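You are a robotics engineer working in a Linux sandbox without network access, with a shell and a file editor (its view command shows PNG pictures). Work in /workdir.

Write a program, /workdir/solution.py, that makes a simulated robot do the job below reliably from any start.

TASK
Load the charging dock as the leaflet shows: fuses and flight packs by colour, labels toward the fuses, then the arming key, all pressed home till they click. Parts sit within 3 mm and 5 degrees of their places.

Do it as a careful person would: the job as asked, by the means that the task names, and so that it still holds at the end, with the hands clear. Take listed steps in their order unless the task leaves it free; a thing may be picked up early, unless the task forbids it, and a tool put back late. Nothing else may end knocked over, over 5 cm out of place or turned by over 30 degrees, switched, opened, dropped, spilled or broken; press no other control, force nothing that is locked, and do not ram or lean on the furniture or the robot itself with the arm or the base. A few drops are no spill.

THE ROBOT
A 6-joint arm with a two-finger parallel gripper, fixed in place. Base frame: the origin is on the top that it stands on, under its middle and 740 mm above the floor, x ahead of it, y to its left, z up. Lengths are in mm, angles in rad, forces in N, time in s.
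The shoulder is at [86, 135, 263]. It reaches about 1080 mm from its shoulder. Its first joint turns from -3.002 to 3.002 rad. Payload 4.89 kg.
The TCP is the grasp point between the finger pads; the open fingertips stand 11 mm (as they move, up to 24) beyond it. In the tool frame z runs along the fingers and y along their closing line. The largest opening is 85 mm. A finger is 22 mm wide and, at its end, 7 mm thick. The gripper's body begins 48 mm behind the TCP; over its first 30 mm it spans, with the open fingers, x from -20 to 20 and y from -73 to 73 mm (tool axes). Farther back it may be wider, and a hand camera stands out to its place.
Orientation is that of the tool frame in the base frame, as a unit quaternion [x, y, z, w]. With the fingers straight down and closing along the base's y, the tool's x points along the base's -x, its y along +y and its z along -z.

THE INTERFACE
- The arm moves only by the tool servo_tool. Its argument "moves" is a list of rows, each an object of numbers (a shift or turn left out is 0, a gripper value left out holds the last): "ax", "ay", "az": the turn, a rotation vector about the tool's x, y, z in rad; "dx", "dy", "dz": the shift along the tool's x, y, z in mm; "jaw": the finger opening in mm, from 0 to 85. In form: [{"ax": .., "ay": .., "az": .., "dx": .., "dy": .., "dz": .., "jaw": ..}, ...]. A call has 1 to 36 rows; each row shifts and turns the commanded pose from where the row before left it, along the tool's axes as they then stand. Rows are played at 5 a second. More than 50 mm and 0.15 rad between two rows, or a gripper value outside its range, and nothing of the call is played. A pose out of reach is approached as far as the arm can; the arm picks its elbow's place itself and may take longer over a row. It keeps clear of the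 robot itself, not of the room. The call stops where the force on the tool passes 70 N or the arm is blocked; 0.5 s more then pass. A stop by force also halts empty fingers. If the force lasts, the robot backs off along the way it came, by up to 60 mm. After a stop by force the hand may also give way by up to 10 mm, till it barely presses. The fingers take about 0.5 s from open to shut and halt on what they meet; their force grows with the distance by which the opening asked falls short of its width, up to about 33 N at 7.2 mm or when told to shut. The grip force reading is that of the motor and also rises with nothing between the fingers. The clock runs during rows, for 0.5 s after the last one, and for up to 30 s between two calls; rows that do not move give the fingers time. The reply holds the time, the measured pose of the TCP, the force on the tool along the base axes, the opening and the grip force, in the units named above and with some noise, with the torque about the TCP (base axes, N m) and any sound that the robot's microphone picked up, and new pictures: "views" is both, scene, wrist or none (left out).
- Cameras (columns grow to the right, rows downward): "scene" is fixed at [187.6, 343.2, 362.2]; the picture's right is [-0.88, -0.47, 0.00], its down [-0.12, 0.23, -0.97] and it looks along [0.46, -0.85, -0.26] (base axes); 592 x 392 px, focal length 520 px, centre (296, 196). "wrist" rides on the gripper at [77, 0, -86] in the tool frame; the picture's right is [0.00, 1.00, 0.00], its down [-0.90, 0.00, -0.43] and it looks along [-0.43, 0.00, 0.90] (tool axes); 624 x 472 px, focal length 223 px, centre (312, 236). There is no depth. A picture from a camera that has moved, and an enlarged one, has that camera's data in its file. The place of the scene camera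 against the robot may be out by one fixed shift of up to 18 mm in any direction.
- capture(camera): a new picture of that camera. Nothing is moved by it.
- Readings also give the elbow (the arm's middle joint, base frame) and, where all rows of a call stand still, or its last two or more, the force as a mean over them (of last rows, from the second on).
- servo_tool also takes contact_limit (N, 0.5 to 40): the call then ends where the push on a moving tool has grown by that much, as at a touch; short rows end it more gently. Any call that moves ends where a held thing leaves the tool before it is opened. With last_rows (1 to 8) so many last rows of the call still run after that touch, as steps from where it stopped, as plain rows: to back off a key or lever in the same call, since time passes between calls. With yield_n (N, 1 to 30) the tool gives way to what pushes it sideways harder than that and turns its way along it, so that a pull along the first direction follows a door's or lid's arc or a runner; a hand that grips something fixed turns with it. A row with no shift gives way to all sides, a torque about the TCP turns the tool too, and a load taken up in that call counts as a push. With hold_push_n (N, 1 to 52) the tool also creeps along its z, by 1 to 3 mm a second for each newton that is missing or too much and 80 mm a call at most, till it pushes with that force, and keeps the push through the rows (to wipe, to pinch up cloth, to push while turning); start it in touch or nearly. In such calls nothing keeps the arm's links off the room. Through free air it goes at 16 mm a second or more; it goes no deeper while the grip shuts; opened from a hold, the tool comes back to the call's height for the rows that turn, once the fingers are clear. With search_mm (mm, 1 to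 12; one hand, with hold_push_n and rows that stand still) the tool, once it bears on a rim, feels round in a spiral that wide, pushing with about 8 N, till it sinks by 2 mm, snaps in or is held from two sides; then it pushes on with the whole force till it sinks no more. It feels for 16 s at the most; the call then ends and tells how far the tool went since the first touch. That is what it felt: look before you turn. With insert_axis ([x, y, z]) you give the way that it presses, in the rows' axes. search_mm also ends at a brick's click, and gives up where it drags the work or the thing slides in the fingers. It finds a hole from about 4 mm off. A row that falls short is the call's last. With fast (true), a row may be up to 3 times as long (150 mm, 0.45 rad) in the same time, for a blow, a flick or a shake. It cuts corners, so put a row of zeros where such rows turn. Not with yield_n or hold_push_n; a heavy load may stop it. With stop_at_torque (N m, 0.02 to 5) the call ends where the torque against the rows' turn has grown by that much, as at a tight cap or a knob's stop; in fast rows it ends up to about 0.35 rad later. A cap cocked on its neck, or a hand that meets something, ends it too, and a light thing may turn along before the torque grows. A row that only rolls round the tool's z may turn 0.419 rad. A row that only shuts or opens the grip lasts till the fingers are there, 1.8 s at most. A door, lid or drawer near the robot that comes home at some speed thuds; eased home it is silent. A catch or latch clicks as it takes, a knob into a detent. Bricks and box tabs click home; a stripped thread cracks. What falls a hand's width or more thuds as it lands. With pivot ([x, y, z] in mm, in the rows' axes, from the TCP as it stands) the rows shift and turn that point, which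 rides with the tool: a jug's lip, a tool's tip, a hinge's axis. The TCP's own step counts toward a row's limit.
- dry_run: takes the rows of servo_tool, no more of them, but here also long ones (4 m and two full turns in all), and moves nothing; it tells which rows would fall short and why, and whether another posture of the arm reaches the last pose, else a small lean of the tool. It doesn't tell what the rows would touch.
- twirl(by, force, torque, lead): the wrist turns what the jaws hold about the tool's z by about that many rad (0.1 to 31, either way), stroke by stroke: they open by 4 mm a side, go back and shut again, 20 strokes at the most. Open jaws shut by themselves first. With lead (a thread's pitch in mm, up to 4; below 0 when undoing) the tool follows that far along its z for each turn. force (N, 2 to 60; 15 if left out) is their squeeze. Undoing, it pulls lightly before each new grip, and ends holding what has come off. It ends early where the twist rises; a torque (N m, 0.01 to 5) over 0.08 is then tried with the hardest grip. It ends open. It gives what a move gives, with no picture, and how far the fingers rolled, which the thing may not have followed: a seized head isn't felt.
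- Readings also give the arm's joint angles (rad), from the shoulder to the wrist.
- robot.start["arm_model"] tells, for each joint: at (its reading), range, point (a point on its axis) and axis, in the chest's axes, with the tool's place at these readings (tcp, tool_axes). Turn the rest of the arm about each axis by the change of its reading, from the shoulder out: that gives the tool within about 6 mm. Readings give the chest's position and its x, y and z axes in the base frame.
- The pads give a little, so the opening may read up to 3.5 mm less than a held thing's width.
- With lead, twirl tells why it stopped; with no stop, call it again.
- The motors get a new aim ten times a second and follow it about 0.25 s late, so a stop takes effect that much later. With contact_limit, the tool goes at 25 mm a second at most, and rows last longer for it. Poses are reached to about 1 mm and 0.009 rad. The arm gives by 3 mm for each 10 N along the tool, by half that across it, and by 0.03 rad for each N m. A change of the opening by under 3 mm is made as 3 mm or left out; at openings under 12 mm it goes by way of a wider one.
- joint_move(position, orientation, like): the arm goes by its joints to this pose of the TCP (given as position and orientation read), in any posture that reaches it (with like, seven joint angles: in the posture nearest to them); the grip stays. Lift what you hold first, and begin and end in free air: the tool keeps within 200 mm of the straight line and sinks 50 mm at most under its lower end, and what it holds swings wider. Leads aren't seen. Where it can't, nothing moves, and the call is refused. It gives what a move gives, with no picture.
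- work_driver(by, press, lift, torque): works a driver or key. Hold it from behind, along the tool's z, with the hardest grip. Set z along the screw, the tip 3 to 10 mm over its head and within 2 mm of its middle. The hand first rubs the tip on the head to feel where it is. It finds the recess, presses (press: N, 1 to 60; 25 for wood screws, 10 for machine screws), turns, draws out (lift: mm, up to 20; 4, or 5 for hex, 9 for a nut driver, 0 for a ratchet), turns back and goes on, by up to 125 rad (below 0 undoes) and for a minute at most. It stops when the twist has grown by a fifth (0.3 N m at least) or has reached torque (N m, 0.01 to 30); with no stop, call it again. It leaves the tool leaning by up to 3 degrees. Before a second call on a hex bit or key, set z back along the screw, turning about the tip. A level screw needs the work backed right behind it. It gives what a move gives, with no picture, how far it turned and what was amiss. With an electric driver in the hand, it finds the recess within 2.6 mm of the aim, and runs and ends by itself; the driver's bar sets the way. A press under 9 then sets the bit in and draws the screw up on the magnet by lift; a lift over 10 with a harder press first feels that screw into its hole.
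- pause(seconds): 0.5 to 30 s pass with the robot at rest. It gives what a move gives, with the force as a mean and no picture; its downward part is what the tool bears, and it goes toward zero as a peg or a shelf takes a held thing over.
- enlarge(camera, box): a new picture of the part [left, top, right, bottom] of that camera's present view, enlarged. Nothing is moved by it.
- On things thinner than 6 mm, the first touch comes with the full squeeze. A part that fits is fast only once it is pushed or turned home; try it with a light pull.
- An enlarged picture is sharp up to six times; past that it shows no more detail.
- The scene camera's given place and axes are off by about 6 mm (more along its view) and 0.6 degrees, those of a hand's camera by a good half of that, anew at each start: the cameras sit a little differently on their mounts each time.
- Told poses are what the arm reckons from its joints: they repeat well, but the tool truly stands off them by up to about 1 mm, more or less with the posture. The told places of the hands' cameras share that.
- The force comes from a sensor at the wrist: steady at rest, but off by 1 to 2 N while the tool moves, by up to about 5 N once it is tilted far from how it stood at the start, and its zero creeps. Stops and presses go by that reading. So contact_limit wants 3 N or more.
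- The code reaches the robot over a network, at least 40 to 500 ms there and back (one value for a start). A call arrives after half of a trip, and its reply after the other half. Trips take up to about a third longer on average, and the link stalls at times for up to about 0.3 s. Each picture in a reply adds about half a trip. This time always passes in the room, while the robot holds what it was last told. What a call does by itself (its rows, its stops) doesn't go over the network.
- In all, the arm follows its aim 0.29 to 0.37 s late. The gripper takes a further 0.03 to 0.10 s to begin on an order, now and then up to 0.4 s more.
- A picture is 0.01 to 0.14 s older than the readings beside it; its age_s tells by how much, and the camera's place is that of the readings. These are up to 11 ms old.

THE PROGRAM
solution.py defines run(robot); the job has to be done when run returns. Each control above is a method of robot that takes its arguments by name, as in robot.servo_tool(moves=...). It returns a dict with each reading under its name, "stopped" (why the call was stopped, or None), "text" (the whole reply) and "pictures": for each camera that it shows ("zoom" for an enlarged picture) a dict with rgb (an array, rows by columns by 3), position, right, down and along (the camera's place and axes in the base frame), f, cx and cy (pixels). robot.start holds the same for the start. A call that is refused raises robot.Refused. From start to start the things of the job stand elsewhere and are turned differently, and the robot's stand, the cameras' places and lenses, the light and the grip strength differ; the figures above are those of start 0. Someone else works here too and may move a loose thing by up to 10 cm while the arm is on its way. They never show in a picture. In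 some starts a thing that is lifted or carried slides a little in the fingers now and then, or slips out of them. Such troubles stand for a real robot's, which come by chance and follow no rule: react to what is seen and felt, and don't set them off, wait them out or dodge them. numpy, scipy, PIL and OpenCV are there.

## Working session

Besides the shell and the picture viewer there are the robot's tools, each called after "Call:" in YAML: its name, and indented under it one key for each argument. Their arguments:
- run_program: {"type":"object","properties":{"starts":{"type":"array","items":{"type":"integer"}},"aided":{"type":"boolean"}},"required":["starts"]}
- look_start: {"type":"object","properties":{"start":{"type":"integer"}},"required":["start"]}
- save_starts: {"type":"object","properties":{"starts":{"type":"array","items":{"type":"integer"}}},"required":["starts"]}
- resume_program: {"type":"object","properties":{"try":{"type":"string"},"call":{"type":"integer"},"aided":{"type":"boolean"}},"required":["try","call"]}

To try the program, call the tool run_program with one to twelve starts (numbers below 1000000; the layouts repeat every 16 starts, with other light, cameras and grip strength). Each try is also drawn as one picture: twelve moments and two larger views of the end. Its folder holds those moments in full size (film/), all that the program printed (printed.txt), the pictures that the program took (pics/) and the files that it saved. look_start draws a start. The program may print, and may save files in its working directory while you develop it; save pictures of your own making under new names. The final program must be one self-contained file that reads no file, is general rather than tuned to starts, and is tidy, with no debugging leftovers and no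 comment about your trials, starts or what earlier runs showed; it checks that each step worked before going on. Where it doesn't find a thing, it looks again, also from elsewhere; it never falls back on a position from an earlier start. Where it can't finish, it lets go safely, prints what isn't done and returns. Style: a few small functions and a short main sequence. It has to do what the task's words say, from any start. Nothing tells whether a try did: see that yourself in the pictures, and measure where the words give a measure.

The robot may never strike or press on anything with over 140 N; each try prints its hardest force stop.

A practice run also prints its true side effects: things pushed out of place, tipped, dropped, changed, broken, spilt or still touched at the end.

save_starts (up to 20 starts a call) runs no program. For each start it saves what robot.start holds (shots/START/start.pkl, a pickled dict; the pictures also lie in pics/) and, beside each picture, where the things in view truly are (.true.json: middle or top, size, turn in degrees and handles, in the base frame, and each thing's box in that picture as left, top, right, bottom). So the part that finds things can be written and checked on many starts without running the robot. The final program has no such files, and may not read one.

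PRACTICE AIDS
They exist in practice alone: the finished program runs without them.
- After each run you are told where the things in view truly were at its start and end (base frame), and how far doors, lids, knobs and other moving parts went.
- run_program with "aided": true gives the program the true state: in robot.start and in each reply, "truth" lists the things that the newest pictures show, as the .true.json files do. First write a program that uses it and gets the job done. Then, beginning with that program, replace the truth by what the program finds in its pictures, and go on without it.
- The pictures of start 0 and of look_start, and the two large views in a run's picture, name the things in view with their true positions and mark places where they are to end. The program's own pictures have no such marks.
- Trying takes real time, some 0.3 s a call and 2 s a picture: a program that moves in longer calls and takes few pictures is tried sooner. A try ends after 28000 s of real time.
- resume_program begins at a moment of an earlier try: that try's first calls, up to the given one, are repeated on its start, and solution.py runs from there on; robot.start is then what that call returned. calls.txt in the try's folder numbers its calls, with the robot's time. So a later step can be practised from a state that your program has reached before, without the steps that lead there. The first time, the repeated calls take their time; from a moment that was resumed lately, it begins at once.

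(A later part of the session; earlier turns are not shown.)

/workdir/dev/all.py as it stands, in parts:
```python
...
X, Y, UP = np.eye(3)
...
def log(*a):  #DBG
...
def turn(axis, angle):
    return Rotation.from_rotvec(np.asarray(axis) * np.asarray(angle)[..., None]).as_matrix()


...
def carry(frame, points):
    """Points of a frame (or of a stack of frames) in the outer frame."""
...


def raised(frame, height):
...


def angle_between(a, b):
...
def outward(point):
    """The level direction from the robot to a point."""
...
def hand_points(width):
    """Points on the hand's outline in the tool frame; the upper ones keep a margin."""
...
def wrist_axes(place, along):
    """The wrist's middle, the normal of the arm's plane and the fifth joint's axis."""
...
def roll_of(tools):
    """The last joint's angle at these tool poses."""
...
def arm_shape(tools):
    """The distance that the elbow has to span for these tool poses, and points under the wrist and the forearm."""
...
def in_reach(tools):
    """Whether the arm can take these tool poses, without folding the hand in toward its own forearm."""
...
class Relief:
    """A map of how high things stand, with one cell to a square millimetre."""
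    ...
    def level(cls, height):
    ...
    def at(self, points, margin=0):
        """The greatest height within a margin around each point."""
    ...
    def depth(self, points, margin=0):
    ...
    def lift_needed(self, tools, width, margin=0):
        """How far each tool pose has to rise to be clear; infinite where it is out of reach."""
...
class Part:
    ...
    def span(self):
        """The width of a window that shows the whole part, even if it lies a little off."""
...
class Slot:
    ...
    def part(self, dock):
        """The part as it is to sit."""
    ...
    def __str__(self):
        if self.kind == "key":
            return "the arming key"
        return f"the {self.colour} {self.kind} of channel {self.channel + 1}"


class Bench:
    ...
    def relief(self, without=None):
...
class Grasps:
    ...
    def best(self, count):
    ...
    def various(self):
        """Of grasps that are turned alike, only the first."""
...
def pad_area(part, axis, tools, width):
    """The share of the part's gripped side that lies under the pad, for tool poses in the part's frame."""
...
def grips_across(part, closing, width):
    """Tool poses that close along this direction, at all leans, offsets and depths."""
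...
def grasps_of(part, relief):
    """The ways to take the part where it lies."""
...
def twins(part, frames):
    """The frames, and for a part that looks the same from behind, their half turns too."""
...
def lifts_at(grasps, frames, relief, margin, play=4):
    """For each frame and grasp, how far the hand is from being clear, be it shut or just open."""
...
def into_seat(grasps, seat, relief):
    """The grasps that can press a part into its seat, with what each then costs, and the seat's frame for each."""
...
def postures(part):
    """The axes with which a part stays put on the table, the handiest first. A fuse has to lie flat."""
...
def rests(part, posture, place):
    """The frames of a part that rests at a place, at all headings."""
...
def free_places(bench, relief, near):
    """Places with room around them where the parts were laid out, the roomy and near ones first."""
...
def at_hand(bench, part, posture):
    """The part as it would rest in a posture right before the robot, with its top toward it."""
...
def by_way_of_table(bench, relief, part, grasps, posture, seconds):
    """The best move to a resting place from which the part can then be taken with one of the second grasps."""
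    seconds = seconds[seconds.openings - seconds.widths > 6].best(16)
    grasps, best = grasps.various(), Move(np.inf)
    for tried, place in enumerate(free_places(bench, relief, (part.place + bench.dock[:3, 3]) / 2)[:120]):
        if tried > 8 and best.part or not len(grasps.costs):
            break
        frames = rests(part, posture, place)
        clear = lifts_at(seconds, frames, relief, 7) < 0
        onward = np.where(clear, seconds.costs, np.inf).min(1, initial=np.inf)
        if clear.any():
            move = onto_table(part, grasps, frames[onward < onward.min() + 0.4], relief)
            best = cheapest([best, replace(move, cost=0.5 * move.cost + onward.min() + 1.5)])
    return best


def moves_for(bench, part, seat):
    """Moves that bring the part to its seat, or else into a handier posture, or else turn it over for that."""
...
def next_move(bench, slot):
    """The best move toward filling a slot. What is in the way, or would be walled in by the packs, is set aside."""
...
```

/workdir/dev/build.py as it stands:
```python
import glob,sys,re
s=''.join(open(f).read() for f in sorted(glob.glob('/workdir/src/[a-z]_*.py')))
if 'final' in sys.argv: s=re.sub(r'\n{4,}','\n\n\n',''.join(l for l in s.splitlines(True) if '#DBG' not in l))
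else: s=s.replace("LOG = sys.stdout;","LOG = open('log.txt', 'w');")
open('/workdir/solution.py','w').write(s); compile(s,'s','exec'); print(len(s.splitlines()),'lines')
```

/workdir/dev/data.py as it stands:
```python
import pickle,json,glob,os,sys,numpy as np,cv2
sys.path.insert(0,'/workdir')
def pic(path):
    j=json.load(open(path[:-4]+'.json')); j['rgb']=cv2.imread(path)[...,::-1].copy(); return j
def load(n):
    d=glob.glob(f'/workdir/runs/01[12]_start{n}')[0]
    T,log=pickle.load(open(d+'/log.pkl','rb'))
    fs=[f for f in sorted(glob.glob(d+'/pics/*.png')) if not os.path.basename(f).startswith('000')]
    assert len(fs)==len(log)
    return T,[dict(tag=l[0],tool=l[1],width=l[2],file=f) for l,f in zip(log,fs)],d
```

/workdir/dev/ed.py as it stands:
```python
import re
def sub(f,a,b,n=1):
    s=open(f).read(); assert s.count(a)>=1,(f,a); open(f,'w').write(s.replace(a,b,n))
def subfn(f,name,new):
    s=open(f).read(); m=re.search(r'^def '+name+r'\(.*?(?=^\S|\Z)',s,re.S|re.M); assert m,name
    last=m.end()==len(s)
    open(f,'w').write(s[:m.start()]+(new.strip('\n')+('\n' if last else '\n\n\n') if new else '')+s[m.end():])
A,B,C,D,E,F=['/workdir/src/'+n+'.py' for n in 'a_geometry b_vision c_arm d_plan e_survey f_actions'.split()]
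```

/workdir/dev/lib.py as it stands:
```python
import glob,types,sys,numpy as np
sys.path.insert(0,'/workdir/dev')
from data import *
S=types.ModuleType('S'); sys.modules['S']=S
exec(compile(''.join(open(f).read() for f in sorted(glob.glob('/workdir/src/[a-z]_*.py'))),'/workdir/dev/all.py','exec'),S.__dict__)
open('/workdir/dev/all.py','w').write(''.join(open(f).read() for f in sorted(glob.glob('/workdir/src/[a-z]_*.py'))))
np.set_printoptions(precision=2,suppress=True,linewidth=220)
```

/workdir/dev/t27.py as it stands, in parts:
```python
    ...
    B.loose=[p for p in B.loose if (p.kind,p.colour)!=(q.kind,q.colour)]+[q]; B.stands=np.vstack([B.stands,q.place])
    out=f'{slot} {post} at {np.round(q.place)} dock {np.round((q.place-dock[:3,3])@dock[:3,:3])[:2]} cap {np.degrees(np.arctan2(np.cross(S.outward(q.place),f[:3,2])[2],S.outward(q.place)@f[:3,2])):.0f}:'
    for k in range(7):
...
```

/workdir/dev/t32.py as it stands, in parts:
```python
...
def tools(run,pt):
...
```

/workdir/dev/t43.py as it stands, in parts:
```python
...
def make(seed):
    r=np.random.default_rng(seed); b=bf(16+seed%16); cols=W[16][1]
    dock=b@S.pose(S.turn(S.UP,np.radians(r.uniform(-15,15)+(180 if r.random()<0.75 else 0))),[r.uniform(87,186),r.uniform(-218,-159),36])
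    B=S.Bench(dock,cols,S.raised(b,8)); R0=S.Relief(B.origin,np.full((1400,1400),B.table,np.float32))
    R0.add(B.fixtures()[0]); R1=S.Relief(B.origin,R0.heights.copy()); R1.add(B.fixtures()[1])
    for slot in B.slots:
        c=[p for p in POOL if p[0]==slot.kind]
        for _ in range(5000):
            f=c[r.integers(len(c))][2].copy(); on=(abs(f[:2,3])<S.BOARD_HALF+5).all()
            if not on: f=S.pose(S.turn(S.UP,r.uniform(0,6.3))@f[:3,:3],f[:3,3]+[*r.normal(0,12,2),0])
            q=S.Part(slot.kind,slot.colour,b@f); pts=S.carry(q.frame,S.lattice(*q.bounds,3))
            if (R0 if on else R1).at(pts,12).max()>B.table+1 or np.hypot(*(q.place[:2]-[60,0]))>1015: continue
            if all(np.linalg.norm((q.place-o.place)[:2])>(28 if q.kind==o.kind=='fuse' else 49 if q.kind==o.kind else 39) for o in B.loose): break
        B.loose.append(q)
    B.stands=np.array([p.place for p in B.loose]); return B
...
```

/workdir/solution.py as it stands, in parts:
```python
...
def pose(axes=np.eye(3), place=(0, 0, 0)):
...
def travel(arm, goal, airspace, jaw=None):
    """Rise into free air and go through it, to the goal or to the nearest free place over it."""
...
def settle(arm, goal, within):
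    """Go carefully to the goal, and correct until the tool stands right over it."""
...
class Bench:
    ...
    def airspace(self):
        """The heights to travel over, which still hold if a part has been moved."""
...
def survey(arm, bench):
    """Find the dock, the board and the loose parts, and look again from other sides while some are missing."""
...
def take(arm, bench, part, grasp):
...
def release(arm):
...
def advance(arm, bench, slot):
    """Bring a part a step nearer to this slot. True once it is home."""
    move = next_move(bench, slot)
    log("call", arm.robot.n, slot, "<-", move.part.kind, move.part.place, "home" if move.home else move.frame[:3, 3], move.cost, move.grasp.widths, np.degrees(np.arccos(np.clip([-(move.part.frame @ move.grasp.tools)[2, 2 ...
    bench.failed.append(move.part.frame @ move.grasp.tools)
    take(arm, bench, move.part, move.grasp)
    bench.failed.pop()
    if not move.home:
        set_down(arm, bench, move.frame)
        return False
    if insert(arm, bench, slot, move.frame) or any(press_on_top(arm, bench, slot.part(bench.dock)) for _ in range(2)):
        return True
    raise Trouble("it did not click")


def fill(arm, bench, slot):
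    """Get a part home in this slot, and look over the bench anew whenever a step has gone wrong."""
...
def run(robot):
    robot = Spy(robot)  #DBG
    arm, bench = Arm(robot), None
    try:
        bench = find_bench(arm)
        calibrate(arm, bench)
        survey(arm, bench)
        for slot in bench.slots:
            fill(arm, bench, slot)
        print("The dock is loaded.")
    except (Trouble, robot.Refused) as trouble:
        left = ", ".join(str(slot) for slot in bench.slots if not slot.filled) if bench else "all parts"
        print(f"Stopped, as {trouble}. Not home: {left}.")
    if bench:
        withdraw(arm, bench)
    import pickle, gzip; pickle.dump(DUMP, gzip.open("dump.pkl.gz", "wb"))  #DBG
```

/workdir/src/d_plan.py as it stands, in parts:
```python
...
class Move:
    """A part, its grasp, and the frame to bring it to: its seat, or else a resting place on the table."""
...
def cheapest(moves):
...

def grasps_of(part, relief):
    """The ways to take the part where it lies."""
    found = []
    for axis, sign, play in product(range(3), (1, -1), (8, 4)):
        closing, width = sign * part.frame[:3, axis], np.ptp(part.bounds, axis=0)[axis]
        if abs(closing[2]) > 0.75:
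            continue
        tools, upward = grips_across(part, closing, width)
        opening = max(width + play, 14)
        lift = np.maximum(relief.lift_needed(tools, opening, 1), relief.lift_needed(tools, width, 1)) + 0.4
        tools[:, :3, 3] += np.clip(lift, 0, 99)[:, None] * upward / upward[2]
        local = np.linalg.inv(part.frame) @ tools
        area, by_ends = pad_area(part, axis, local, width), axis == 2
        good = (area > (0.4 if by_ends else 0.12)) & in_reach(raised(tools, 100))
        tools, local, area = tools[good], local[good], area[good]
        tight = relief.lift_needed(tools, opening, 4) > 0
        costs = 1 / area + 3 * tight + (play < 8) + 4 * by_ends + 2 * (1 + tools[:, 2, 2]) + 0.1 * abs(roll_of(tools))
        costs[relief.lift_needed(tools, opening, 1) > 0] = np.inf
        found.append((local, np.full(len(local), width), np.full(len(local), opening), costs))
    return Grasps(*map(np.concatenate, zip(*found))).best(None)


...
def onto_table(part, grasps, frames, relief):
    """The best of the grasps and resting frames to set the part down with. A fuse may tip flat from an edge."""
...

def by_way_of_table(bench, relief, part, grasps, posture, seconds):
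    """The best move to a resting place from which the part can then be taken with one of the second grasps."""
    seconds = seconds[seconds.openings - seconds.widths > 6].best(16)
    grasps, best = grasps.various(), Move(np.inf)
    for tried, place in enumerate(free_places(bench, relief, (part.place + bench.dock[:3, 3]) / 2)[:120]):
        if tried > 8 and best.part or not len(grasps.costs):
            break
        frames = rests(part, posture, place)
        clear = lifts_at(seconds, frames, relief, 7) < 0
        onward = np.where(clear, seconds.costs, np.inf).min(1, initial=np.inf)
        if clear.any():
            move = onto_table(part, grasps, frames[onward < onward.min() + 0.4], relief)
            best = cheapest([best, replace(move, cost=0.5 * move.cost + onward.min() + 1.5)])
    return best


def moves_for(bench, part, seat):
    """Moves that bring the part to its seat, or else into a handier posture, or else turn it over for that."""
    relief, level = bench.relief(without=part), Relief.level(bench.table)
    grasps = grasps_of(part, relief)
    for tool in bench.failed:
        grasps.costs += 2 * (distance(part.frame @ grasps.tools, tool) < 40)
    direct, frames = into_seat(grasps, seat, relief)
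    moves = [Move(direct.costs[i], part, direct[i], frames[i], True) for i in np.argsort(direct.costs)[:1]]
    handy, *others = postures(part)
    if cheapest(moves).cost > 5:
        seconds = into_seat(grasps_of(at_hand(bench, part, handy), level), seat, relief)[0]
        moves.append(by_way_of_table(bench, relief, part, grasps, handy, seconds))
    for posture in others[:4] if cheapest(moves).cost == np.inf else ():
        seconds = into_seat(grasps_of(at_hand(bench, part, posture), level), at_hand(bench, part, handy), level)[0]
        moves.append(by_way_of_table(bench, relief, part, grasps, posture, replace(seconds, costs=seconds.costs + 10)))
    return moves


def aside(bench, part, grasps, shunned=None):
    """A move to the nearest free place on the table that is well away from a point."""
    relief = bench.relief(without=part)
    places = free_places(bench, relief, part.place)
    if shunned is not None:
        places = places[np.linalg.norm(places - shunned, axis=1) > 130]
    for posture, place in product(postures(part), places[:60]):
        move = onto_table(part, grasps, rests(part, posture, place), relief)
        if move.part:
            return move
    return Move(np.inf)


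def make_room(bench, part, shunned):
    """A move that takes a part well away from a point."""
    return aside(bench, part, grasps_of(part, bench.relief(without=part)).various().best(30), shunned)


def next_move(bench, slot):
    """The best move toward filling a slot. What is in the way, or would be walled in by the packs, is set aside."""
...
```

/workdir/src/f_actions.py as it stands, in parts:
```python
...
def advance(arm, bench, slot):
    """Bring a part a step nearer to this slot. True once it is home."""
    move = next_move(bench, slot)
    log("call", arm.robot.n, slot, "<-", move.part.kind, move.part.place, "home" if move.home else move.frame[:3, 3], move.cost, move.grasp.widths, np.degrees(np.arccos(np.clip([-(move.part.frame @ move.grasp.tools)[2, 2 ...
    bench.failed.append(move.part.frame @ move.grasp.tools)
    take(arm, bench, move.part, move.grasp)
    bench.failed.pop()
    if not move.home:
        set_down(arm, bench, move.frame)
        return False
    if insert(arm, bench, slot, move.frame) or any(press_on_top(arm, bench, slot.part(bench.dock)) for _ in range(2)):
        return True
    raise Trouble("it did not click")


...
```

View /workdir/v/a.png

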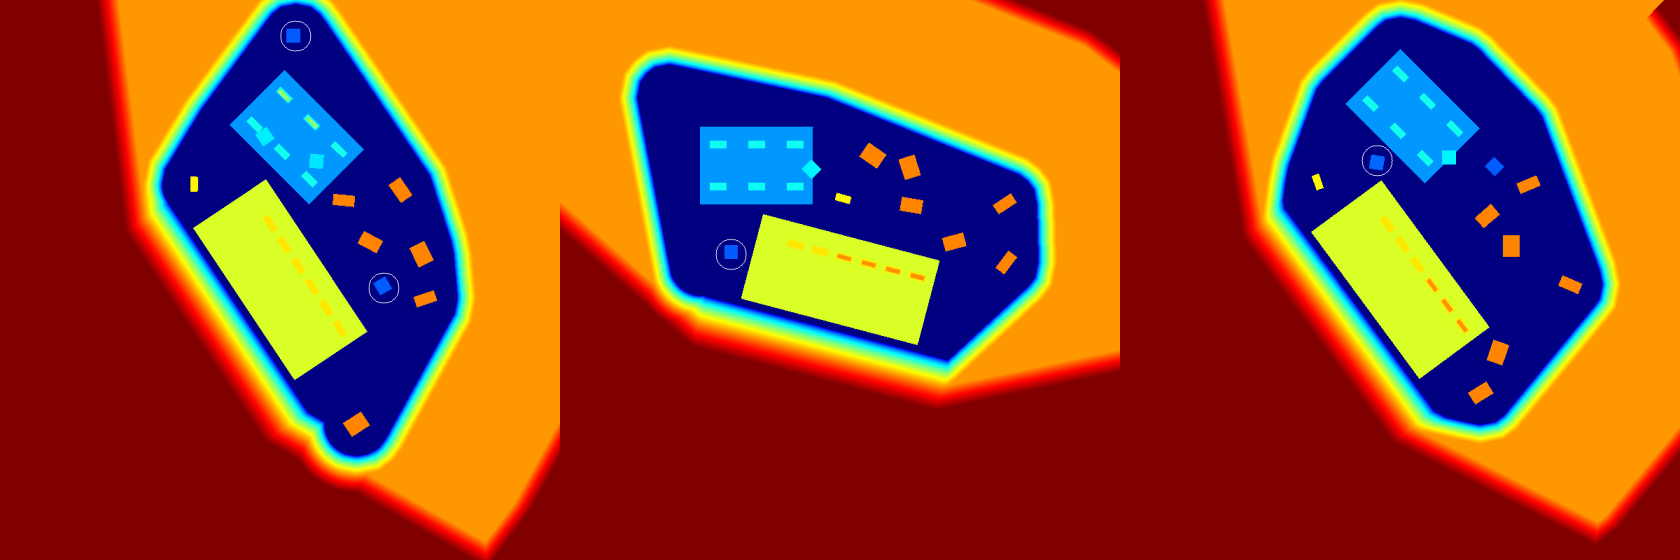

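```bash
cd /workdir/dev && cat > t45.py <<'EOF'
from lib import *
import re
W=pickle.load(open('/workdir/dev/worlds.pkl','rb'))
gaps=[]
for n in W:
    dock,cols,board,parts=W[n]
    gaps.append(min(np.linalg.norm(np.maximum(abs(S.carry(np.linalg.inv(dock),S.Part(*p).corners)[:,:2])-S.DOCK_HALF,0),axis=1).min() for p in parts))
print('least gap to dock',np.round(gaps))
num=r'\[\s*(-?[\d.]+)\s+(-?[\d.]+)\s+(-?[\d.]+)\s*\]'
tot=0;runs=0
for f in sorted(glob.glob('/workdir/runs/01[789]_*/log.txt')+glob.glob('/workdir/runs/02*/log.txt')):
    s=int(f.split('start')[1].split('/')[0]); dock=W[16+s%16][0]; L=open(f).read().split('\n'); runs+=1
    for i,l in enumerate(L):
        if 'held thing left' in l:
            tot+=1; c=[x for x in L[:i] if x.startswith('call')][-1]; kind=c.split('<- ')[1].split()[0]; src=np.array(re.search(num,c).groups(),float)
            nxt=[]
            for x in L[i:]:
                if x.startswith('call'): break
                if x.startswith('   part') and kind in x: nxt.append(x)
            loc=lambda p:((p-dock[:3,3])@dock[:3,:3])[:2].round().astype(int)
            p=np.array(re.search(num,nxt[0]).groups(),float) if nxt else None
            print(f[14:17],s,kind,'home' if ' home ' in c else 'table',l.split('row')[1].split(':')[0],'from',loc(src),'to',None if p is None else (loc(p),round(p[2])),end=' | ' if tot%2 else '\n')
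print(); print(tot,'slips in',runs)
EOF
python3 t45.py | sed 's/array(//g; s/)//g' | tr -s ' '
```

```text
least gap to dock [31. 23. 26. 29. 44. 39. 21. 21. 32. 27. 32. 18. 38. 22. 22. 19.]
017 56 pack home 4 from [ 14 -209] to ([ 10, -159], 26 | 017 57 pack home 5 from [195 217] to ([140, 71], 15
018 54 fuse home 12 from [-176 49] to ([-52, -38], 43 | 018 54 fuse table 15 from [-154 137] to ([-211, 49], 2
018 64 fuse table 2 from [ 197 -192] to ([ 226, -183], 3 | 018 64 pack home 4 from [-179 -19] to ([-171, -14], 26
018 64 key home 6 from [ 180 -111] to ([ 133, -101], 5 | 019 105 fuse table 22 from [-151 249] to ([-148, 214], 11
019 105 key table 4 from [-168 21] to ([-167, 43], 14 | 019 82 fuse table 5 from [ 31 -217] to ([ 31, -217], 10
020 116 fuse home 5 from [ 110 -253] to ([ 110, -253], 21 | 020 116 fuse table 4 from [ 168 -152] to ([ 180, -152], 2
020 116 pack home 4 from [-126 -231] to ([-126, -230], 26 | 020 120 fuse home 9 from [ 106 -119] to ([ 152, -114], 3
020 120 pack home 4 from [-203 -143] to ([-203, -143], 25 | 020 124 fuse table 6 from [ 148 -127] to ([147, -61], 3
021 130 fuse table 22 from [ -31 -295] to ([ 39, -92], 2 | 021 130 fuse table 12 from [ 100 -290] to ([ 7, -125], 2
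021 130 pack home 4 from [ -67 -107] to ([ -67, -106], 26 | 021 134 fuse home 6 from [-205 60] to ([-183, 44], 2
021 134 fuse home 24 from [-188 44] to ([ -13, -142], 2 | 021 147 fuse home 11 from [ 194 -196] to ([ 52, -71], 2
021 147 fuse table 5 from [ -29 -120] to ([ -43, -163], 3 | 021 147 fuse table 10 from [ 52 -71] to ([141, -63], 3
021 147 key table 11 from [171 -23] to ([ 14, -109], 14 | 021 147 fuse table 13 from [139 -65] to ([ -10, -118], 2
021 147 pack home 12 from [-137 -313] to ([ -25, -253], 12 | 021 153 fuse home 8 from [-223 170] to ([-196, 98], 3
021 153 fuse table 19 from [-196 98] to ([-146, 94], 2 | 021 153 fuse table 6 from [-46 271] to ([-48, 274], 6

30 slips in 58
```

```bash
cd /workdir/dev && (OMP_NUM_THREADS=1 python3 t27.py $(seq 0 2 238) > t27a.out 2>&1 & OMP_NUM_THREADS=1 python3 t27.py $(seq 1 2 239) > t27b.out 2>&1; wait); cat t27a.out t27b.out | grep -c .; cat t27a.out t27b.out | grep '!!\|Error' | sed 's/of channel //' | tr -s ' ' | cut -c1-170
```

```text
Still running in the background as job /tmp/bash_jobs.1000/b114ed432c73 (pid 8214).
```

```bash
cd /workdir/dev; cat t27a.out t27b.out | grep -c .; cat t27a.out t27b.out | grep '!!\|Error' | sed 's/of channel //' | tr -s ' ' | cut -c1-170
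```

```text
168
48 0 1 the yellow fuse 3 nY at [ 517. -465. 2.] dock [ -7. -76.] cap -34: !!no yellow fuse can be taken
54 6 182 the blue pack 1 down at [ 730. -139. 69.] dock [-52. 35.] cap -2: p30/38:0>0(2.5)~down p30/38:0>0(2.3)~down p30/38:0>0(2.3)~down p30/38:0>0(2.3)~down p30/38:0>0(
21 5 109 the blue pack 1 down at [875. 26. 32.] dock [-147. -96.] cap -107: p30/38:0>0(2.4)~down p30/38:0>0(2.3)~down p30/38:0>0(2.3)~down p30/38:0>0(2.3)~down p30/38:0>0
23 7 3 the blue fuse 1 nY at [ 929. -210. -58.] dock [-10. -80.] cap -31: f19/27:15>38(3.0)~nY !!no blue fuse can be taken
39 7 5 the arming key wx at [1030. -375. -55.] dock [174. -19.] cap 102: !!no green key can be taken
55 7 5 the arming key wX at [1075. -357. -55.] dock [166. 30.] cap -131: !!no green key can be taken
69 5 3 the red fuse 2 ny at [676. 7. 1.] dock [ 52. -78.] cap 155: p30/38:0>0(2.4)~up !!no red fuse can be taken
71 7 5 the arming key wx at [1031. -374. -55.] dock [173. -17.] cap 79: !!no green key can be taken
75 11 165 the blue pack 1 down at [ 538. -520. 68.] dock [-55. 42.] cap 102: p30/38:0>0(2.4)~down p30/38:0>0(2.3)~down p30/38:0>0(2.3)~down p30/38:0>0(2.3)~down p30/38:0>
87 7 5 the arming key wX at [1055. -381. -55.] dock [185. 5.] cap -16: !!no green key can be taken
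161 1 5 the arming key wX at [ 430. -254. 4.] dock [163. 24.] cap 20: !!no green key can be taken
```

```bash
cd /workdir/dev && kill -- -$(cat /tmp/bash_jobs.1000/b114ed432c73/pid) 2>/dev/null; cat > t46.py <<'EOF'
from t43 import *
B=make(44); slot=B.slots[0]; seat=slot.part(B.dock); part=[p for p in B.loose if (p.kind,p.colour)==('fuse','blue')][0]
rel=B.relief(without=part); level=S.Relief.level(B.table)
g=S.grasps_of(S.at_hand(B,part,S.postures(part)[0]),level); print(len(g.costs))
g=g[g.tools[:,2,2]<-0.7]; print(len(g.costs)); v=g.various()
for f in S.twins(seat,seat.frame):
    t=f@v.tools
    for i in range(len(t)):
        hp=S.carry(t[i],S.hand_points(v.widths[i])); dd=rel.at(hp)-hp[:,2]; span,links=S.arm_shape(t[i]); along=t[i,:3,2]
        print(v.widths[i],along.round(2),'hand',dd.max().round(),S.hand_points(v.widths[i])[dd.argmax()].round(),'link',rel.depth(links).round(),'span',span.round(),'roll',S.roll_of(t[i]).round(2),'fold',(-(along*S.wrist_axes(t[i,:3,3],along)[1]).sum()).round(2), 'h',(rel.at(hp)[dd.argmax()]-B.table).round())
s=S.into_seat(g,seat,rel)[0]; print(np.isfinite(s.costs).sum())
EOF
python3 t46.py
```

```text
1788
140
18.9 [ 0.53  0.36 -0.77] hand 0.0 [-11.   9.  24.] link 56.0 span 651.0 roll 0.95 fold -0.56 h 36.0
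18.9 [ 0.59  0.39 -0.71] hand 3.0 [-11.   9.  24.] link 67.0 span 659.0 roll 0.89 fold -0.61 h 36.0
18.9 [ 0.59  0.39 -0.71] hand 40.0 [107. -21. -98.] link 67.0 span 659.0 roll -2.25 fold -0.61 h 91.0
18.9 [ 0.53  0.36 -0.77] hand 22.0 [107.   7. -98.] link 56.0 span 651.0 roll -2.19 fold -0.56 h 90.0
18.9 [ 0.48  0.32 -0.82] hand 5.0 [107.  21. -98.] link 47.0 span 643.0 roll -2.14 fold -0.51 h 87.0
18.9 [-0.53 -0.36 -0.77] hand 0.0 [-11.   9.  24.] link -128.0 span 612.0 roll -1.61 fold 0.64 h 36.0
18.9 [-0.59 -0.39 -0.71] hand 3.0 [-11.   9.  24.] link -110.0 span 616.0 roll -1.58 fold 0.71 h 36.0
18.9 [-0.59 -0.39 -0.71] hand 8.0 [ 96. -21. -85.] link -110.0 span 616.0 roll 1.56 fold 0.71 h 58.0
18.9 [-0.53 -0.36 -0.77] hand 0.0 [11.  9. 24.] link -128.0 span 612.0 roll 1.53 fold 0.64 h 36.0
18.9 [-0.48 -0.32 -0.82] hand -0.0 [11.  9. 24.] link -141.0 span 609.0 roll 1.51 fold 0.57 h 36.0
44
```

```bash
cd /workdir/dev && cat > t46.py <<'EOF'
from t43 import *
B=make(44); slot=B.slots[0]; seat=slot.part(B.dock); part=[p for p in B.loose if (p.kind,p.colour)==('fuse','blue')][0]
rel=B.relief(without=part); level=S.Relief.level(B.table); handy=S.postures(part)[0]
s=S.into_seat(S.grasps_of(S.at_hand(B,part,handy),level),seat,rel)[0]; s=s[s.openings-s.widths>6].best(16); print(len(s.costs),len(s.various().costs),s.costs)
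pl=S.free_places(B,rel,(part.place+B.dock[:3,3])/2); print(len(pl))
ok=[i for i,p in enumerate(pl) if (S.lifts_at(s,S.rests(part,handy,p),rel,7)<0).any()]; print(ok)
print([round(S.lifts_at(s,S.rests(part,handy,p),rel,7).min(),1) for p in pl[::8]])
for p in B.loose:
    if (p.kind,p.colour)==('fuse','blue'): print([ (m.cost,m.home) for m in S.moves_for(B,p,seat)])
B=make(53); 
for slot in B.slots[:5]:
    for k in range(5):
        m=S.next_move(B,slot)
        if m.home: B.loose.remove(m.part); slot.filled=True; break
        if slot.channel==4: print(m.frame.round(2)); break
        m.part.frame=min(S.twins(m.part,S.rests(m.part,S.postures(m.part)[0],m.frame[:3,3]*[1,1,0]+S.UP*B.table)),key=lambda f:S.angle_between(f,m.frame))
part=m.part; rel=B.relief(without=part); seat=slot.part(B.dock)
s=S.into_seat(S.grasps_of(S.at_hand(B,part,handy),level),seat,rel)[0]; s=s[s.openings-s.widths>6].best(16)
fr=S.rests(part,handy,m.frame[:3,3]*[1,1,0]+S.UP*B.table); print(S.lifts_at(s,fr,rel,7).min(1).round(), fr[:,:3,2].round(1).tolist())
EOF
python3 t46.py
```

```text
16 4 [6.06 6.06 6.28 6.28 6.52 6.52 6.58 6.58 6.62 6.62 6.79 6.79 7.04 7.04 7.52 7.52]
75
[]
[np.float64(17.2), np.float64(17.2), np.float64(20.5), np.float64(41.8), np.float64(34.6), np.float64(3.0), np.float64(11.9), np.float64(36.5), np.float64(28.5), np.float64(28.5)]
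[(inf, False)]
[(inf, False)]
[[  1.     0.     0.   558.21]
 [  0.    -0.72  -0.7  -38.33]
 [  0.     0.7   -0.72   4.7 ]
 [  0.     0.     0.     1.  ]]
[109. 101.  95.  73.  47.  21.  21.  23.  27.  30.  30.  30.  26.  23.  inf 147. 211. 233. 227. 213. 191. 164. 140. 122.] [[0.0, -1.0, 0.0], [0.3, -1.0, 0.0], [0.5, -0.9, 0.0], [0.7, -0.7, 0.0], [0.9, -0.5, 0.0], [1.0, -0.3, 0.0], [1.0, -0.0, 0.0], [1.0, 0.3, 0.0], [0.9, 0.5, 0.0], [0.7, 0.7, 0.0], [0.5, 0.9, 0.0], [0.3, 1.0, 0.0], [0.0, 1.0, 0.0], [-0.3, 1.0, 0.0], [-0.5, 0.9, 0.0], [-0.7, 0.7, 0.0], [-0.9, 0.5, 0.0], [-1.0, 0.3, 0.0], [-1.0, 0.0, 0.0], [-1.0, -0.3, 0.0], [-0.9, -0.5, 0.0], [-0.7, -0.7, 0.0], [-0.5, -0.9, 0.0], [-0.3, -1.0, 0.0]]
```

```bash
cd /workdir/dev && python3 - <<'EOF'
from ed import *
sub(D,'''    for tried, place in enumerate(free_places(bench, relief, (part.place + bench.dock[:3, 3]) / 2)[:120]):
''','''    places = free_places(bench, relief, (part.place + bench.dock[:3, 3]) / 2)[:120]
    for tried, (margin, place) in enumerate(product((7, 2), places)):
''')
sub(D,"clear = lifts_at(seconds, frames, relief, 7) < 0","clear = lifts_at(seconds, frames, relief, margin) < 0")
EOF
sed -i 's/(R0 if on else R1).at(pts,12).max()>B.table+1/(R0.at(pts,17).max()>B.table+1 or not on and R1.at(pts,6).max()>B.table+1)/' t43.py; cp t43.py t43b.py; sed -i 's/(R0.at(pts,17).max()>B.table+1 or not on and R1.at(pts,6).max()>B.table+1)/(R0 if on else R1).at(pts,12).max()>B.table+1/' t43b.py; OMP_NUM_THREADS=1 python3 - <<'EOF'
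import t43b
from multiprocessing import Pool
with Pool(2) as p: p.map(t43b.one,[44,53,75])
EOF
```

```text
53 5 dock [714. -74.] 165 moves 9 22  !!the blue fuse of channel 5: [([558.0, -38.0, 1.0], [0.0, 1.0, 0.0])]
75 11 dock [ 537. -449.] 126 moves 7 17  !!the red fuse of channel 4: [([504.0, -279.0, 2.0], [-0.0, 1.0, -0.0])]
44 12 dock [ 319. -561.] 124 moves 17 49 
```

```bash
cd /workdir/dev && python3 - <<'EOF'
from ed import *
sub(D,'''def grasps_of(part, relief):
    """The ways to take the part where it lies."""
    found = []
    for axis, sign, play in product(range(3), (1, -1), (8, 4)):
        closing, width = sign * part.frame[:3, axis], np.ptp(part.bounds, axis=0)[axis]
''','''def grasps_of(part, relief, twists=(0.0,)):
    """The ways to take the part where it lies. Fingers that come with a twist turn it into line as they close."""
    found = []
    for axis, sign, play, twist in product(range(3), (1, -1), (8, 4), twists):
        closing, width = sign * turn(UP, twist) @ part.frame[:3, axis], np.ptp(part.bounds, axis=0)[axis]
''')
sub(D,"        opening = max(width + play, 14)\n        lift = np.maximum(relief.lift_needed(tools, opening, 1)","        opening = max(np.ptp(part.corners @ closing) + play, 14)\n        lift = np.maximum(relief.lift_needed(tools, opening, 1)")
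sub(D,"        found.append((local, np.full(len(local), width), np.full(len(local), opening), costs))","        found.append((local, np.full(len(local), width), np.full(len(local), opening), costs + 10 * abs(twist)))")
subfn(D,'by_way_of_table','''
def by_way_of_table(places, relief, part, grasps, posture, seconds):
    """The best move to a resting place from which the part can then be taken with one of the second grasps."""
    seconds = seconds[seconds.openings - seconds.widths > 6].best(16)
    grasps, best = grasps.various(), Move(np.inf)
    for tried, (margin, place) in enumerate(product((7, 2), places[:120])):
        if tried > 8 and best.part or not len(grasps.costs):
            break
        frames = rests(part, posture, place)
        clear = lifts_at(seconds, frames, relief, margin) < 0
        onward = np.where(clear, seconds.costs, np.inf).min(1, initial=np.inf)
        if clear.any():
            move = onto_table(part, grasps, frames[onward < onward.min() + 0.4], relief)
            best = cheapest([best, replace(move, cost=0.5 * move.cost + onward.min() + 1.5)])
    return best
''')
sub(D,'''    handy, *others = postures(part)
''','''    handy, *others = postures(part)
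    places = free_places(bench, relief, (part.place + bench.dock[:3, 3]) / 2)
''')
sub(D,"by_way_of_table(bench, relief, part, grasps, handy, seconds)","by_way_of_table(places, relief, part, grasps, handy, seconds)")
sub(D,"        moves.append(by_way_of_table(bench, relief, part, grasps, posture, replace(seconds, costs=seconds.costs + 10)))",
"        seconds.costs += 10\n        moves.append(by_way_of_table(places, relief, part, grasps, posture, seconds))")
subfn(D,'aside','''
def aside(bench, part, grasps, shunned=None):
    """A move to a free place near by, well away from a point, where the part can be taken again."""
    relief = bench.relief(without=part)
    places = free_places(bench, relief, part.place)
    if shunned is not None:
        places = places[np.linalg.norm(places - shunned, axis=1) > 130]
    for posture in postures(part):
        seconds = grasps_of(at_hand(bench, part, posture), Relief.level(bench.table)).various()
        move = by_way_of_table(places, relief, part, grasps, posture, replace(seconds, costs=0 * seconds.costs))
        if move.part:
            return move
    return Move(np.inf)
''')
subfn(D,'make_room','''
def make_room(bench, part, shunned):
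    """A move that takes a part well away from a point, if need be with a twisted grasp."""
    grasps = grasps_of(part, bench.relief(without=part), (0.0, 0.3, -0.3, 0.6, -0.6))
    return aside(bench, part, grasps.various().best(30), shunned)
''')
EOF
grep -n "def various" -A3 ../src/d_plan.py; OMP_NUM_THREADS=1 python3 - <<'EOF'
import t43b
from multiprocessing import Pool
with Pool(2) as p: p.map(t43b.one,[53,75])
EOF
(OMP_NUM_THREADS=1 python3 t27.py 48 23 39 55 > t27a.out 2>&1 & OMP_NUM_THREADS=1 python3 t27.py 69 71 87 161 > t27b.out 2>&1; wait); cat t27a.out t27b.out | sed 's/of channel //' | tr -s ' ' | cut -c1-190
```

```text
116:    def various(self):
117-        """Of grasps that are turned alike, only the first."""
118-        return self[np.unique(np.round(self.tools[:, :3, :3].reshape(-1, 9), 2), axis=0, return_index=True)[1]]
119-
53 5 dock [714. -74.] 165 moves 20 48 
75 11 dock [ 537. -449.] 126 moves 21 51 
48 0 5 the yellow fuse 3 nY at [ 517. -465. 2.] dock [ -7. -76.] cap -34: f19/34:5>5(7.7)~nY f19/27:10>10(8.4)~nY f19/27:55>35(5.9)
23 7 5 the blue fuse 1 nY at [ 929. -210. -58.] dock [-10. -80.] cap -31: f19/35:0>0(7.3)~nY f19/27:5>5(10.7)~nY f19/27:55>35(5.8)
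39 7 9 the arming key wx at [1030. -375. -55.] dock [174. -19.] cap 102: !!no green key can be taken
55 7 9 the arming key wX at [1075. -357. -55.] dock [166. 30.] cap -131: !!no green key can be taken
69 5 5 the red fuse 2 ny at [676. 7. 1.] dock [ 52. -78.] cap 155: f19/32:5>5(7.7)~ny f19/27:0>0(11.3)~ny f19/27:50>40(6.4)
71 7 9 the arming key wx at [1031. -374. -55.] dock [173. -17.] cap 79: !!no green key can be taken
87 7 8 the arming key wX at [1055. -381. -55.] dock [185. 5.] cap -16: !!no green key can be taken
161 1 8 the arming key wX at [ 430. -254. 4.] dock [163. 24.] cap 20: !!no green key can be taken
```

```bash
cd /workdir/dev && python3 - <<'EOF'
from ed import *
sub(D,"        move = by_way_of_table(places, relief, part, grasps, posture, replace(seconds, costs=0 * seconds.costs))","        move = by_way_of_table(places, relief, part, grasps, posture, seconds)")
s=open('t27.py').read()
s=s[:s.index("    out=f'{slot} {post}")]+'''    rel=B.relief(without=q); print(seed,q.place.round(),'axes',q.frame[:3,1].round(1),q.frame[:3,2].round(1),'outward',S.outward(q.place).round(1))
    g=S.grasps_of(q,rel); g2=S.grasps_of(q,rel,(0,.3,-.3,.6,-.6)); print('  grasps',len(g.costs),len(g2.costs),len(g2.various().costs), (q.frame@g2.various().best(5).tools)[:,:3,2].round(1).tolist())
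    pl=S.free_places(B,rel,q.place); print('  places',len(pl), [ (m.cost) for m in S.moves_for(B,q,slot.part(B.dock))], S.make_room(B,q,q.place).cost)
    for axis in (1,2):
      for tw in (0,.6,-.6):
        cl=S.turn(S.UP,tw)@q.frame[:3,axis]; best=None
        for sg in (1,-1):
          tools,upw=S.grips_across(q,sg*cl,21); tools=S.raised(tools,np.clip(S.Relief.level(B.table).depth(S.carry(tools,S.hand_points(29))),0,99)+0.4)
          hand=rel.depth(S.carry(tools,S.hand_points(29)),1); link=rel.depth(S.arm_shape(tools)[1]); ok=S.in_reach(tools)&S.in_reach(S.raised(tools,100))&(S.pad_area(q,axis,np.linalg.inv(q.frame)@tools,21)>.12)
          v=np.where(ok,np.maximum(hand,link),999); i=v.argmin()
          if best is None or v[i]<best[0]: best=(v[i].round(),hand[i].round(),link[i].round(),tools[i,:3,2].round(1),ok.sum())
        print('   ',axis,tw,*best)
'''
open('t47.py','w').write(s)
EOF
python3 t47.py 161 39 55 87
```

```text
161 [ 430. -254.    4.] axes [-0.2 -1.   0. ] [ 1.  -0.2  0. ] outward [ 0.8 -0.6 -0. ]
  grasps 0 0 0 []
  places 120 [inf, inf, inf, inf, inf] inf
    1 0 7.0 7.0 5.0 [-0.3  0.1 -0.9] 774
    1 0.6 28.0 28.0 15.0 [-0.3 -0.1 -0.9] 840
    1 -0.6 12.0 9.0 12.0 [-0.3  0.3 -0.9] 795
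    2 0 66.0 29.0 66.0 [ 0.1  0.3 -1. ] 699
    2 0.6 50.0 23.0 50.0 [-0.2  0.5 -0.8] 708
    2 -0.6 29.0 29.0 29.0 [-0.3 -0.2 -0.9] 834
39 [1030. -375.  -55.] axes [-1.   0.2  0. ] [0.2 1.  0. ] outward [ 0.9 -0.4 -0. ]
  grasps 0 0 0 []
  places 144 [inf, inf, inf, inf, inf] inf
    1 0 999.0 55.0 -95.0 [ 0.1  0.9 -0.5] 0
    1 0.6 999.0 55.0 48.0 [-0.4  0.8 -0.5] 0
    1 -0.6 999.0 55.0 -21.0 [ 0.6  0.6 -0.5] 0
    2 0 15.0 15.0 -34.0 [ 0.6 -0.1 -0.8] 153
    2 0.6 999.0 46.0 30.0 [ 0.8  0.4 -0.5] 0
    2 -0.6 25.0 25.0 -19.0 [ 0.5 -0.5 -0.7] 9
55 [1075. -357.  -55.] axes [-0.5  0.9  0. ] [-0.9 -0.5  0. ] outward [ 0.9 -0.3 -0. ]
  grasps 0 0 0 []
  places 144 [inf, inf, inf, inf, inf] inf
    1 0 999.0 55.0 26.0 [ 0.8  0.4 -0.5] 0
    1 0.6 999.0 55.0 -65.0 [ 0.4  0.8 -0.5] 0
    1 -0.6 999.0 3.0 47.0 [ 0.9 -0.1 -0.5] 0
    2 0 999.0 105.0 56.0 [-0.4  0.8 -0.5] 0
    2 0.6 999.0 156.0 69.0 [-0.8  0.4 -0.5] 0
    2 -0.6 999.0 55.0 9.0 [ 0.1  0.9 -0.5] 0
87 [1055. -381.  -55.] axes [-0.6 -0.8  0. ] [ 0.8 -0.6  0. ] outward [ 0.9 -0.4 -0. ]
  grasps 0 0 0 []
  places 144 [inf, inf, inf, inf, inf] inf
    1 0 999.0 148.0 47.0 [-0.7  0.5 -0.5] 0
    1 0.6 999.0 156.0 63.0 [-0.9  0.  -0.5] 0
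    1 -0.6 999.0 72.0 85.0 [-0.3  0.8 -0.5] 0
    2 0 999.0 88.0 -45.0 [-0.5 -0.7 -0.5] 0
    2 0.6 999.0 80.0 -8.0 [-0.  -0.9 -0.5] 0
    2 -0.6 999.0 139.0 33.0 [-0.8 -0.3 -0.5] 0
```

```bash
cd /workdir && python3 dev/build.py && python3 - <<'EOF'
s=open('/workdir/solution.py').read()
s=s.replace('''        for slot in bench.slots:
            fill(arm, bench, slot)
''','''        lying = [p for p in bench.loose if p.kind == "fuse" and abs(p.frame[2, 2]) < 0.2 and p.place[2] < bench.table + 12]
        for part, x, yaw in zip(lying, (-80, 0, 80, 40), (0.7, 2.3, 3.9)):
            relief = bench.relief(without=part)
            g = grasps_of(part, relief).best(1)[0]
            take(arm, bench, part, g)
            side = np.sign(bench.dock[:3, 1] @ bench.front)
            spot = carry(bench.dock, [x, side * 76, -28])[0]
            frames = twins(part, pose(bench.dock[:3, :3] @ turn(UP, yaw) @ turn(X, np.pi / 2), spot))
            frames = np.concatenate([frames, pose(turn(UP, np.pi) @ frames[:, :3, :3], spot)])
            tools = frames @ np.linalg.inv(arm.load.frame)
            tools = tools[tools[:, 2, 2] < -0.5]
            lifts = np.maximum(bench.relief().lift_needed(tools, 25, 1), 0)
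            goal = raised(tools[lifts.argmin()], lifts.min() + 1)
            log("TEST drop", spot, lifts)
            travel(arm, goal, bench.airspace()); settle(arm, goal, 0.6); release(arm)
        survey(arm, bench)
        for slot in bench.slots[:6]:
            fill(arm, bench, slot)
''')
s=s.replace('''move.cost, move.grasp.widths,''','''move.cost, move.grasp.widths, move.grasp.openings,''')
open('/workdir/solution.py','w').write(s)
EOF
```

```text
1549 lines
```

Call:
run_program:
  starts: [112,142]
  aided: true

```text
start 112: the program crashed; ended at 208 s after 128 calls; force stops 0; side effects: none; picture: runs/022_start112/film.png
truly, at the start (base frame, mm): charging dock middle [464.0, -521.0, 22.0], turned 142.0 degrees; blue fuse middle [330.0, -391.0, 3.0], turned -58.0 degrees; blue flight pack middle [616.0, -617.0, 29.0], turned 84.0 degrees; red fuse middle [581.0, -292.0, 6.0], turned -135.0 degrees; red flight pack middle [581.0, -374.0, 29.0], turned 80.0 degrees; yellow fuse middle [506.0, -200.0, 3.0], turned 135.0 degrees; yellow flight pack middle [726.0, -539.0, 29.0], turned -12.0 degrees; red fuse middle [425.0, -248.0, 11.0], turned 89.0 degrees; red flight pack middle [601.0, -430.0, 29.0], turned -170.0 degrees; blue fuse middle [552.0, -249.0, 3.0], turned 107.0 degrees; blue flight pack middle [604.0, -327.0, 29.0], turned -13.0 degrees; yellow fuse middle [511.0, -318.0, 11.0], turned 20.0 degrees; yellow flight pack middle [655.0, -500.0, 29.0], turned -146.0 degrees; arming key middle [392.0, -322.0, 21.0], turned -152.0 degrees; dock leaflet middle [252.0, -628.0, 133.0], turned 134.0 degrees; folded teal t-shirt middle [281.0, -190.0, 31.0], turned 136.0 degrees
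truly, at the end (base frame, mm): charging dock middle [464.0, -521.0, 22.0], turned 142.0 degrees; blue fuse middle [330.0, -391.0, 3.0], turned -58.0 degrees; blue flight pack middle [616.0, -617.0, 29.0], turned 84.0 degrees; red fuse middle [581.0, -292.0, 6.0], turned -135.0 degrees; red flight pack middle [581.0, -374.0, 29.0], turned 80.0 degrees; yellow fuse middle [506.0, -200.0, 3.0], turned 135.0 degrees; yellow flight pack middle [726.0, -539.0, 29.0], turned -12.0 degrees; red fuse middle [425.0, -248.0, 11.0], turned 89.0 degrees; red flight pack middle [601.0, -430.0, 29.0], turned -170.0 degrees; blue fuse middle [552.0, -249.0, 3.0], turned 107.0 degrees; blue flight pack middle [604.0, -327.0, 29.0], turned -13.0 degrees; yellow fuse middle [576.0, -514.0, 3.0], turned 176.0 degrees; yellow flight pack middle [655.0, -500.0, 29.0], turned -146.0 degrees; arming key middle [392.0, -322.0, 21.0], turned -152.0 degrees; dock leaflet middle [252.0, -628.0, 133.0], turned 134.0 degrees; folded teal t-shirt middle [281.0, -190.0, 31.0], turned 136.0 degrees
Traceback (most recent call last):
  File "solution.py", line 1544, in run
    g = grasps_of(part, relief).best(1)[0]
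        ~~~~~~~~~~~~~~~~~~~~~~~~~~~~~~~^^^
  File "solution.py", line 873, in __getitem__
    return Grasps(self.tools[which], self.widths[which], self.openings[which], self.costs[which])
                  ~~~~~~~~~~^^^^^^^
IndexError: index 0 is out of bounds for axis 0 with size 0

start 142: the program ran to its end; ended at 274 s after 162 calls; force stops 0; side effects: none; picture: runs/022_start142/film.png
truly, at the start (base frame, mm): charging dock middle [986.0, -175.0, -38.0], turned -88.0 degrees; blue fuse middle [813.0, -283.0, -49.0], turned 0.0 degrees; blue flight pack middle [886.0, -185.0, -31.0], turned 140.0 degrees; red fuse middle [748.0, -205.0, -57.0], turned -120.0 degrees; red flight pack middle [827.0, -164.0, -31.0], turned -49.0 degrees; yellow fuse middle [713.0, -438.0, -57.0], turned -63.0 degrees; yellow flight pack middle [886.0, 27.0, -31.0], turned 143.0 degrees; red fuse middle [796.0, -344.0, -49.0], turned -80.0 degrees; red flight pack middle [799.0, -33.0, -31.0], turned -48.0 degrees; blue fuse middle [780.0, -305.0, -41.0], turned -90.0 degrees; blue flight pack middle [844.0, -83.0, -31.0], turned -24.0 degrees; yellow fuse middle [881.0, -292.0, -57.0], turned -7.0 degrees; yellow flight pack middle [968.0, -3.0, -31.0], turned -19.0 degrees; arming key middle [925.0, -375.0, -39.0], turned 84.0 degrees; spare clockwise propeller middle [274.0, 248.0, 7.0], turned -2.0 degrees; spare anticlockwise propeller middle [270.0, 226.0, 7.0], turned -5.0 degrees
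truly, at the end (base frame, mm): charging dock middle [986.0, -175.0, -38.0], turned -88.0 degrees; blue fuse middle [905.0, -100.0, -57.0], turned 135.0 degrees; blue flight pack middle [886.0, -185.0, -31.0], turned 140.0 degrees; red fuse middle [748.0, -205.0, -57.0], turned -120.0 degrees; red flight pack middle [827.0, -164.0, -31.0], turned -49.0 degrees; yellow fuse middle [814.0, -359.0, -49.0], turned -140.0 degrees; yellow flight pack middle [886.0, 27.0, -31.0], turned 143.0 degrees; red fuse middle [914.0, -199.0, -57.0], turned 179.0 degrees; red flight pack middle [799.0, -33.0, -31.0], turned -48.0 degrees; blue fuse middle [780.0, -305.0, -41.0], turned -90.0 degrees; blue flight pack middle [844.0, -83.0, -31.0], turned -24.0 degrees; yellow fuse middle [881.0, -292.0, -57.0], turned -7.0 degrees; yellow flight pack middle [968.0, -3.0, -31.0], turned -19.0 degrees; arming key middle [925.0, -375.0, -39.0], turned 84.0 degrees; folded teal t-shirt middle [885.0, -517.0, -29.0], turned -89.0 degrees; dock leaflet middle [1241.0, -192.0, 73.0], turned -88.0 degrees
Stopped, as the part slipped from the fingers. Not home: the blue fuse of channel 1, the red fuse of channel 2, the yellow fuse of channel 3, the red fuse of channel 4, the blue fuse of channel 5, the yellow fuse of channel 6, the blue pack of channel 1, the red pack of channel 2, the yellow pack of channel 3, the red pack of channel 4, the blue pack of channel 5, the yellow pack of channel 6, the arming key.
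```

```bash
cd /workdir && sed -i 's/move.cost, move.grasp.widths, np/move.cost, move.grasp.widths, move.grasp.openings, np/' src/f_actions.py && python3 dev/build.py && tail -2 runs/022_start112/calls.txt runs/022_start142/calls.txt
```

```text
1549 linestail: option used in invalid context -- 2
```

Call:
resume_program:
  try: "022_start112"
  call: 128
  aided: true

```text
start 112: the program crashed; ended at 208 s after 0 calls; force stops 0; side effects: none; picture: runs/023_start112/film.png
truly, at the start (base frame, mm): charging dock middle [464.0, -521.0, 22.0], turned 142.0 degrees; blue fuse middle [330.0, -391.0, 3.0], turned -58.0 degrees; blue flight pack middle [616.0, -617.0, 29.0], turned 84.0 degrees; red fuse middle [581.0, -292.0, 6.0], turned -135.0 degrees; red flight pack middle [581.0, -374.0, 29.0], turned 80.0 degrees; yellow fuse middle [506.0, -200.0, 3.0], turned 135.0 degrees; yellow flight pack middle [726.0, -539.0, 29.0], turned -12.0 degrees; red fuse middle [425.0, -248.0, 11.0], turned 89.0 degrees; red flight pack middle [601.0, -430.0, 29.0], turned -170.0 degrees; blue fuse middle [552.0, -249.0, 3.0], turned 107.0 degrees; blue flight pack middle [604.0, -327.0, 29.0], turned -13.0 degrees; yellow fuse middle [511.0, -318.0, 11.0], turned 20.0 degrees; yellow flight pack middle [655.0, -500.0, 29.0], turned -146.0 degrees; arming key middle [392.0, -322.0, 21.0], turned -152.0 degrees; dock leaflet middle [252.0, -628.0, 133.0], turned 134.0 degrees; folded teal t-shirt middle [281.0, -190.0, 31.0], turned 136.0 degrees
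truly, at the end (base frame, mm): charging dock middle [464.0, -521.0, 22.0], turned 142.0 degrees; blue fuse middle [330.0, -391.0, 3.0], turned -58.0 degrees; blue flight pack middle [616.0, -617.0, 29.0], turned 84.0 degrees; red fuse middle [581.0, -292.0, 6.0], turned -135.0 degrees; red flight pack middle [581.0, -374.0, 29.0], turned 80.0 degrees; yellow fuse middle [506.0, -200.0, 3.0], turned 135.0 degrees; yellow flight pack middle [726.0, -539.0, 29.0], turned -12.0 degrees; red fuse middle [425.0, -248.0, 11.0], turned 89.0 degrees; red flight pack middle [601.0, -430.0, 29.0], turned -170.0 degrees; blue fuse middle [552.0, -249.0, 3.0], turned 107.0 degrees; blue flight pack middle [604.0, -327.0, 29.0], turned -13.0 degrees; yellow fuse middle [576.0, -514.0, 3.0], turned 176.0 degrees; yellow flight pack middle [655.0, -500.0, 29.0], turned -146.0 degrees; arming key middle [392.0, -322.0, 21.0], turned -152.0 degrees; dock leaflet middle [252.0, -628.0, 133.0], turned 134.0 degrees; folded teal t-shirt middle [281.0, -190.0, 31.0], turned 136.0 degrees
Traceback (most recent call last):
  File "solution.py", line 1536, in run
    arm, bench = Arm(robot), None
                 ~~~^^^^^^^
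  File "solution.py", line 609, in __init__
    self.whites = [white_of(robot.start["pictures"]["wrist"])]
                            ~~~~~~~~~~~~~~~~~~~~~~~^^^^^^^^^
KeyError: 'wrist'
```

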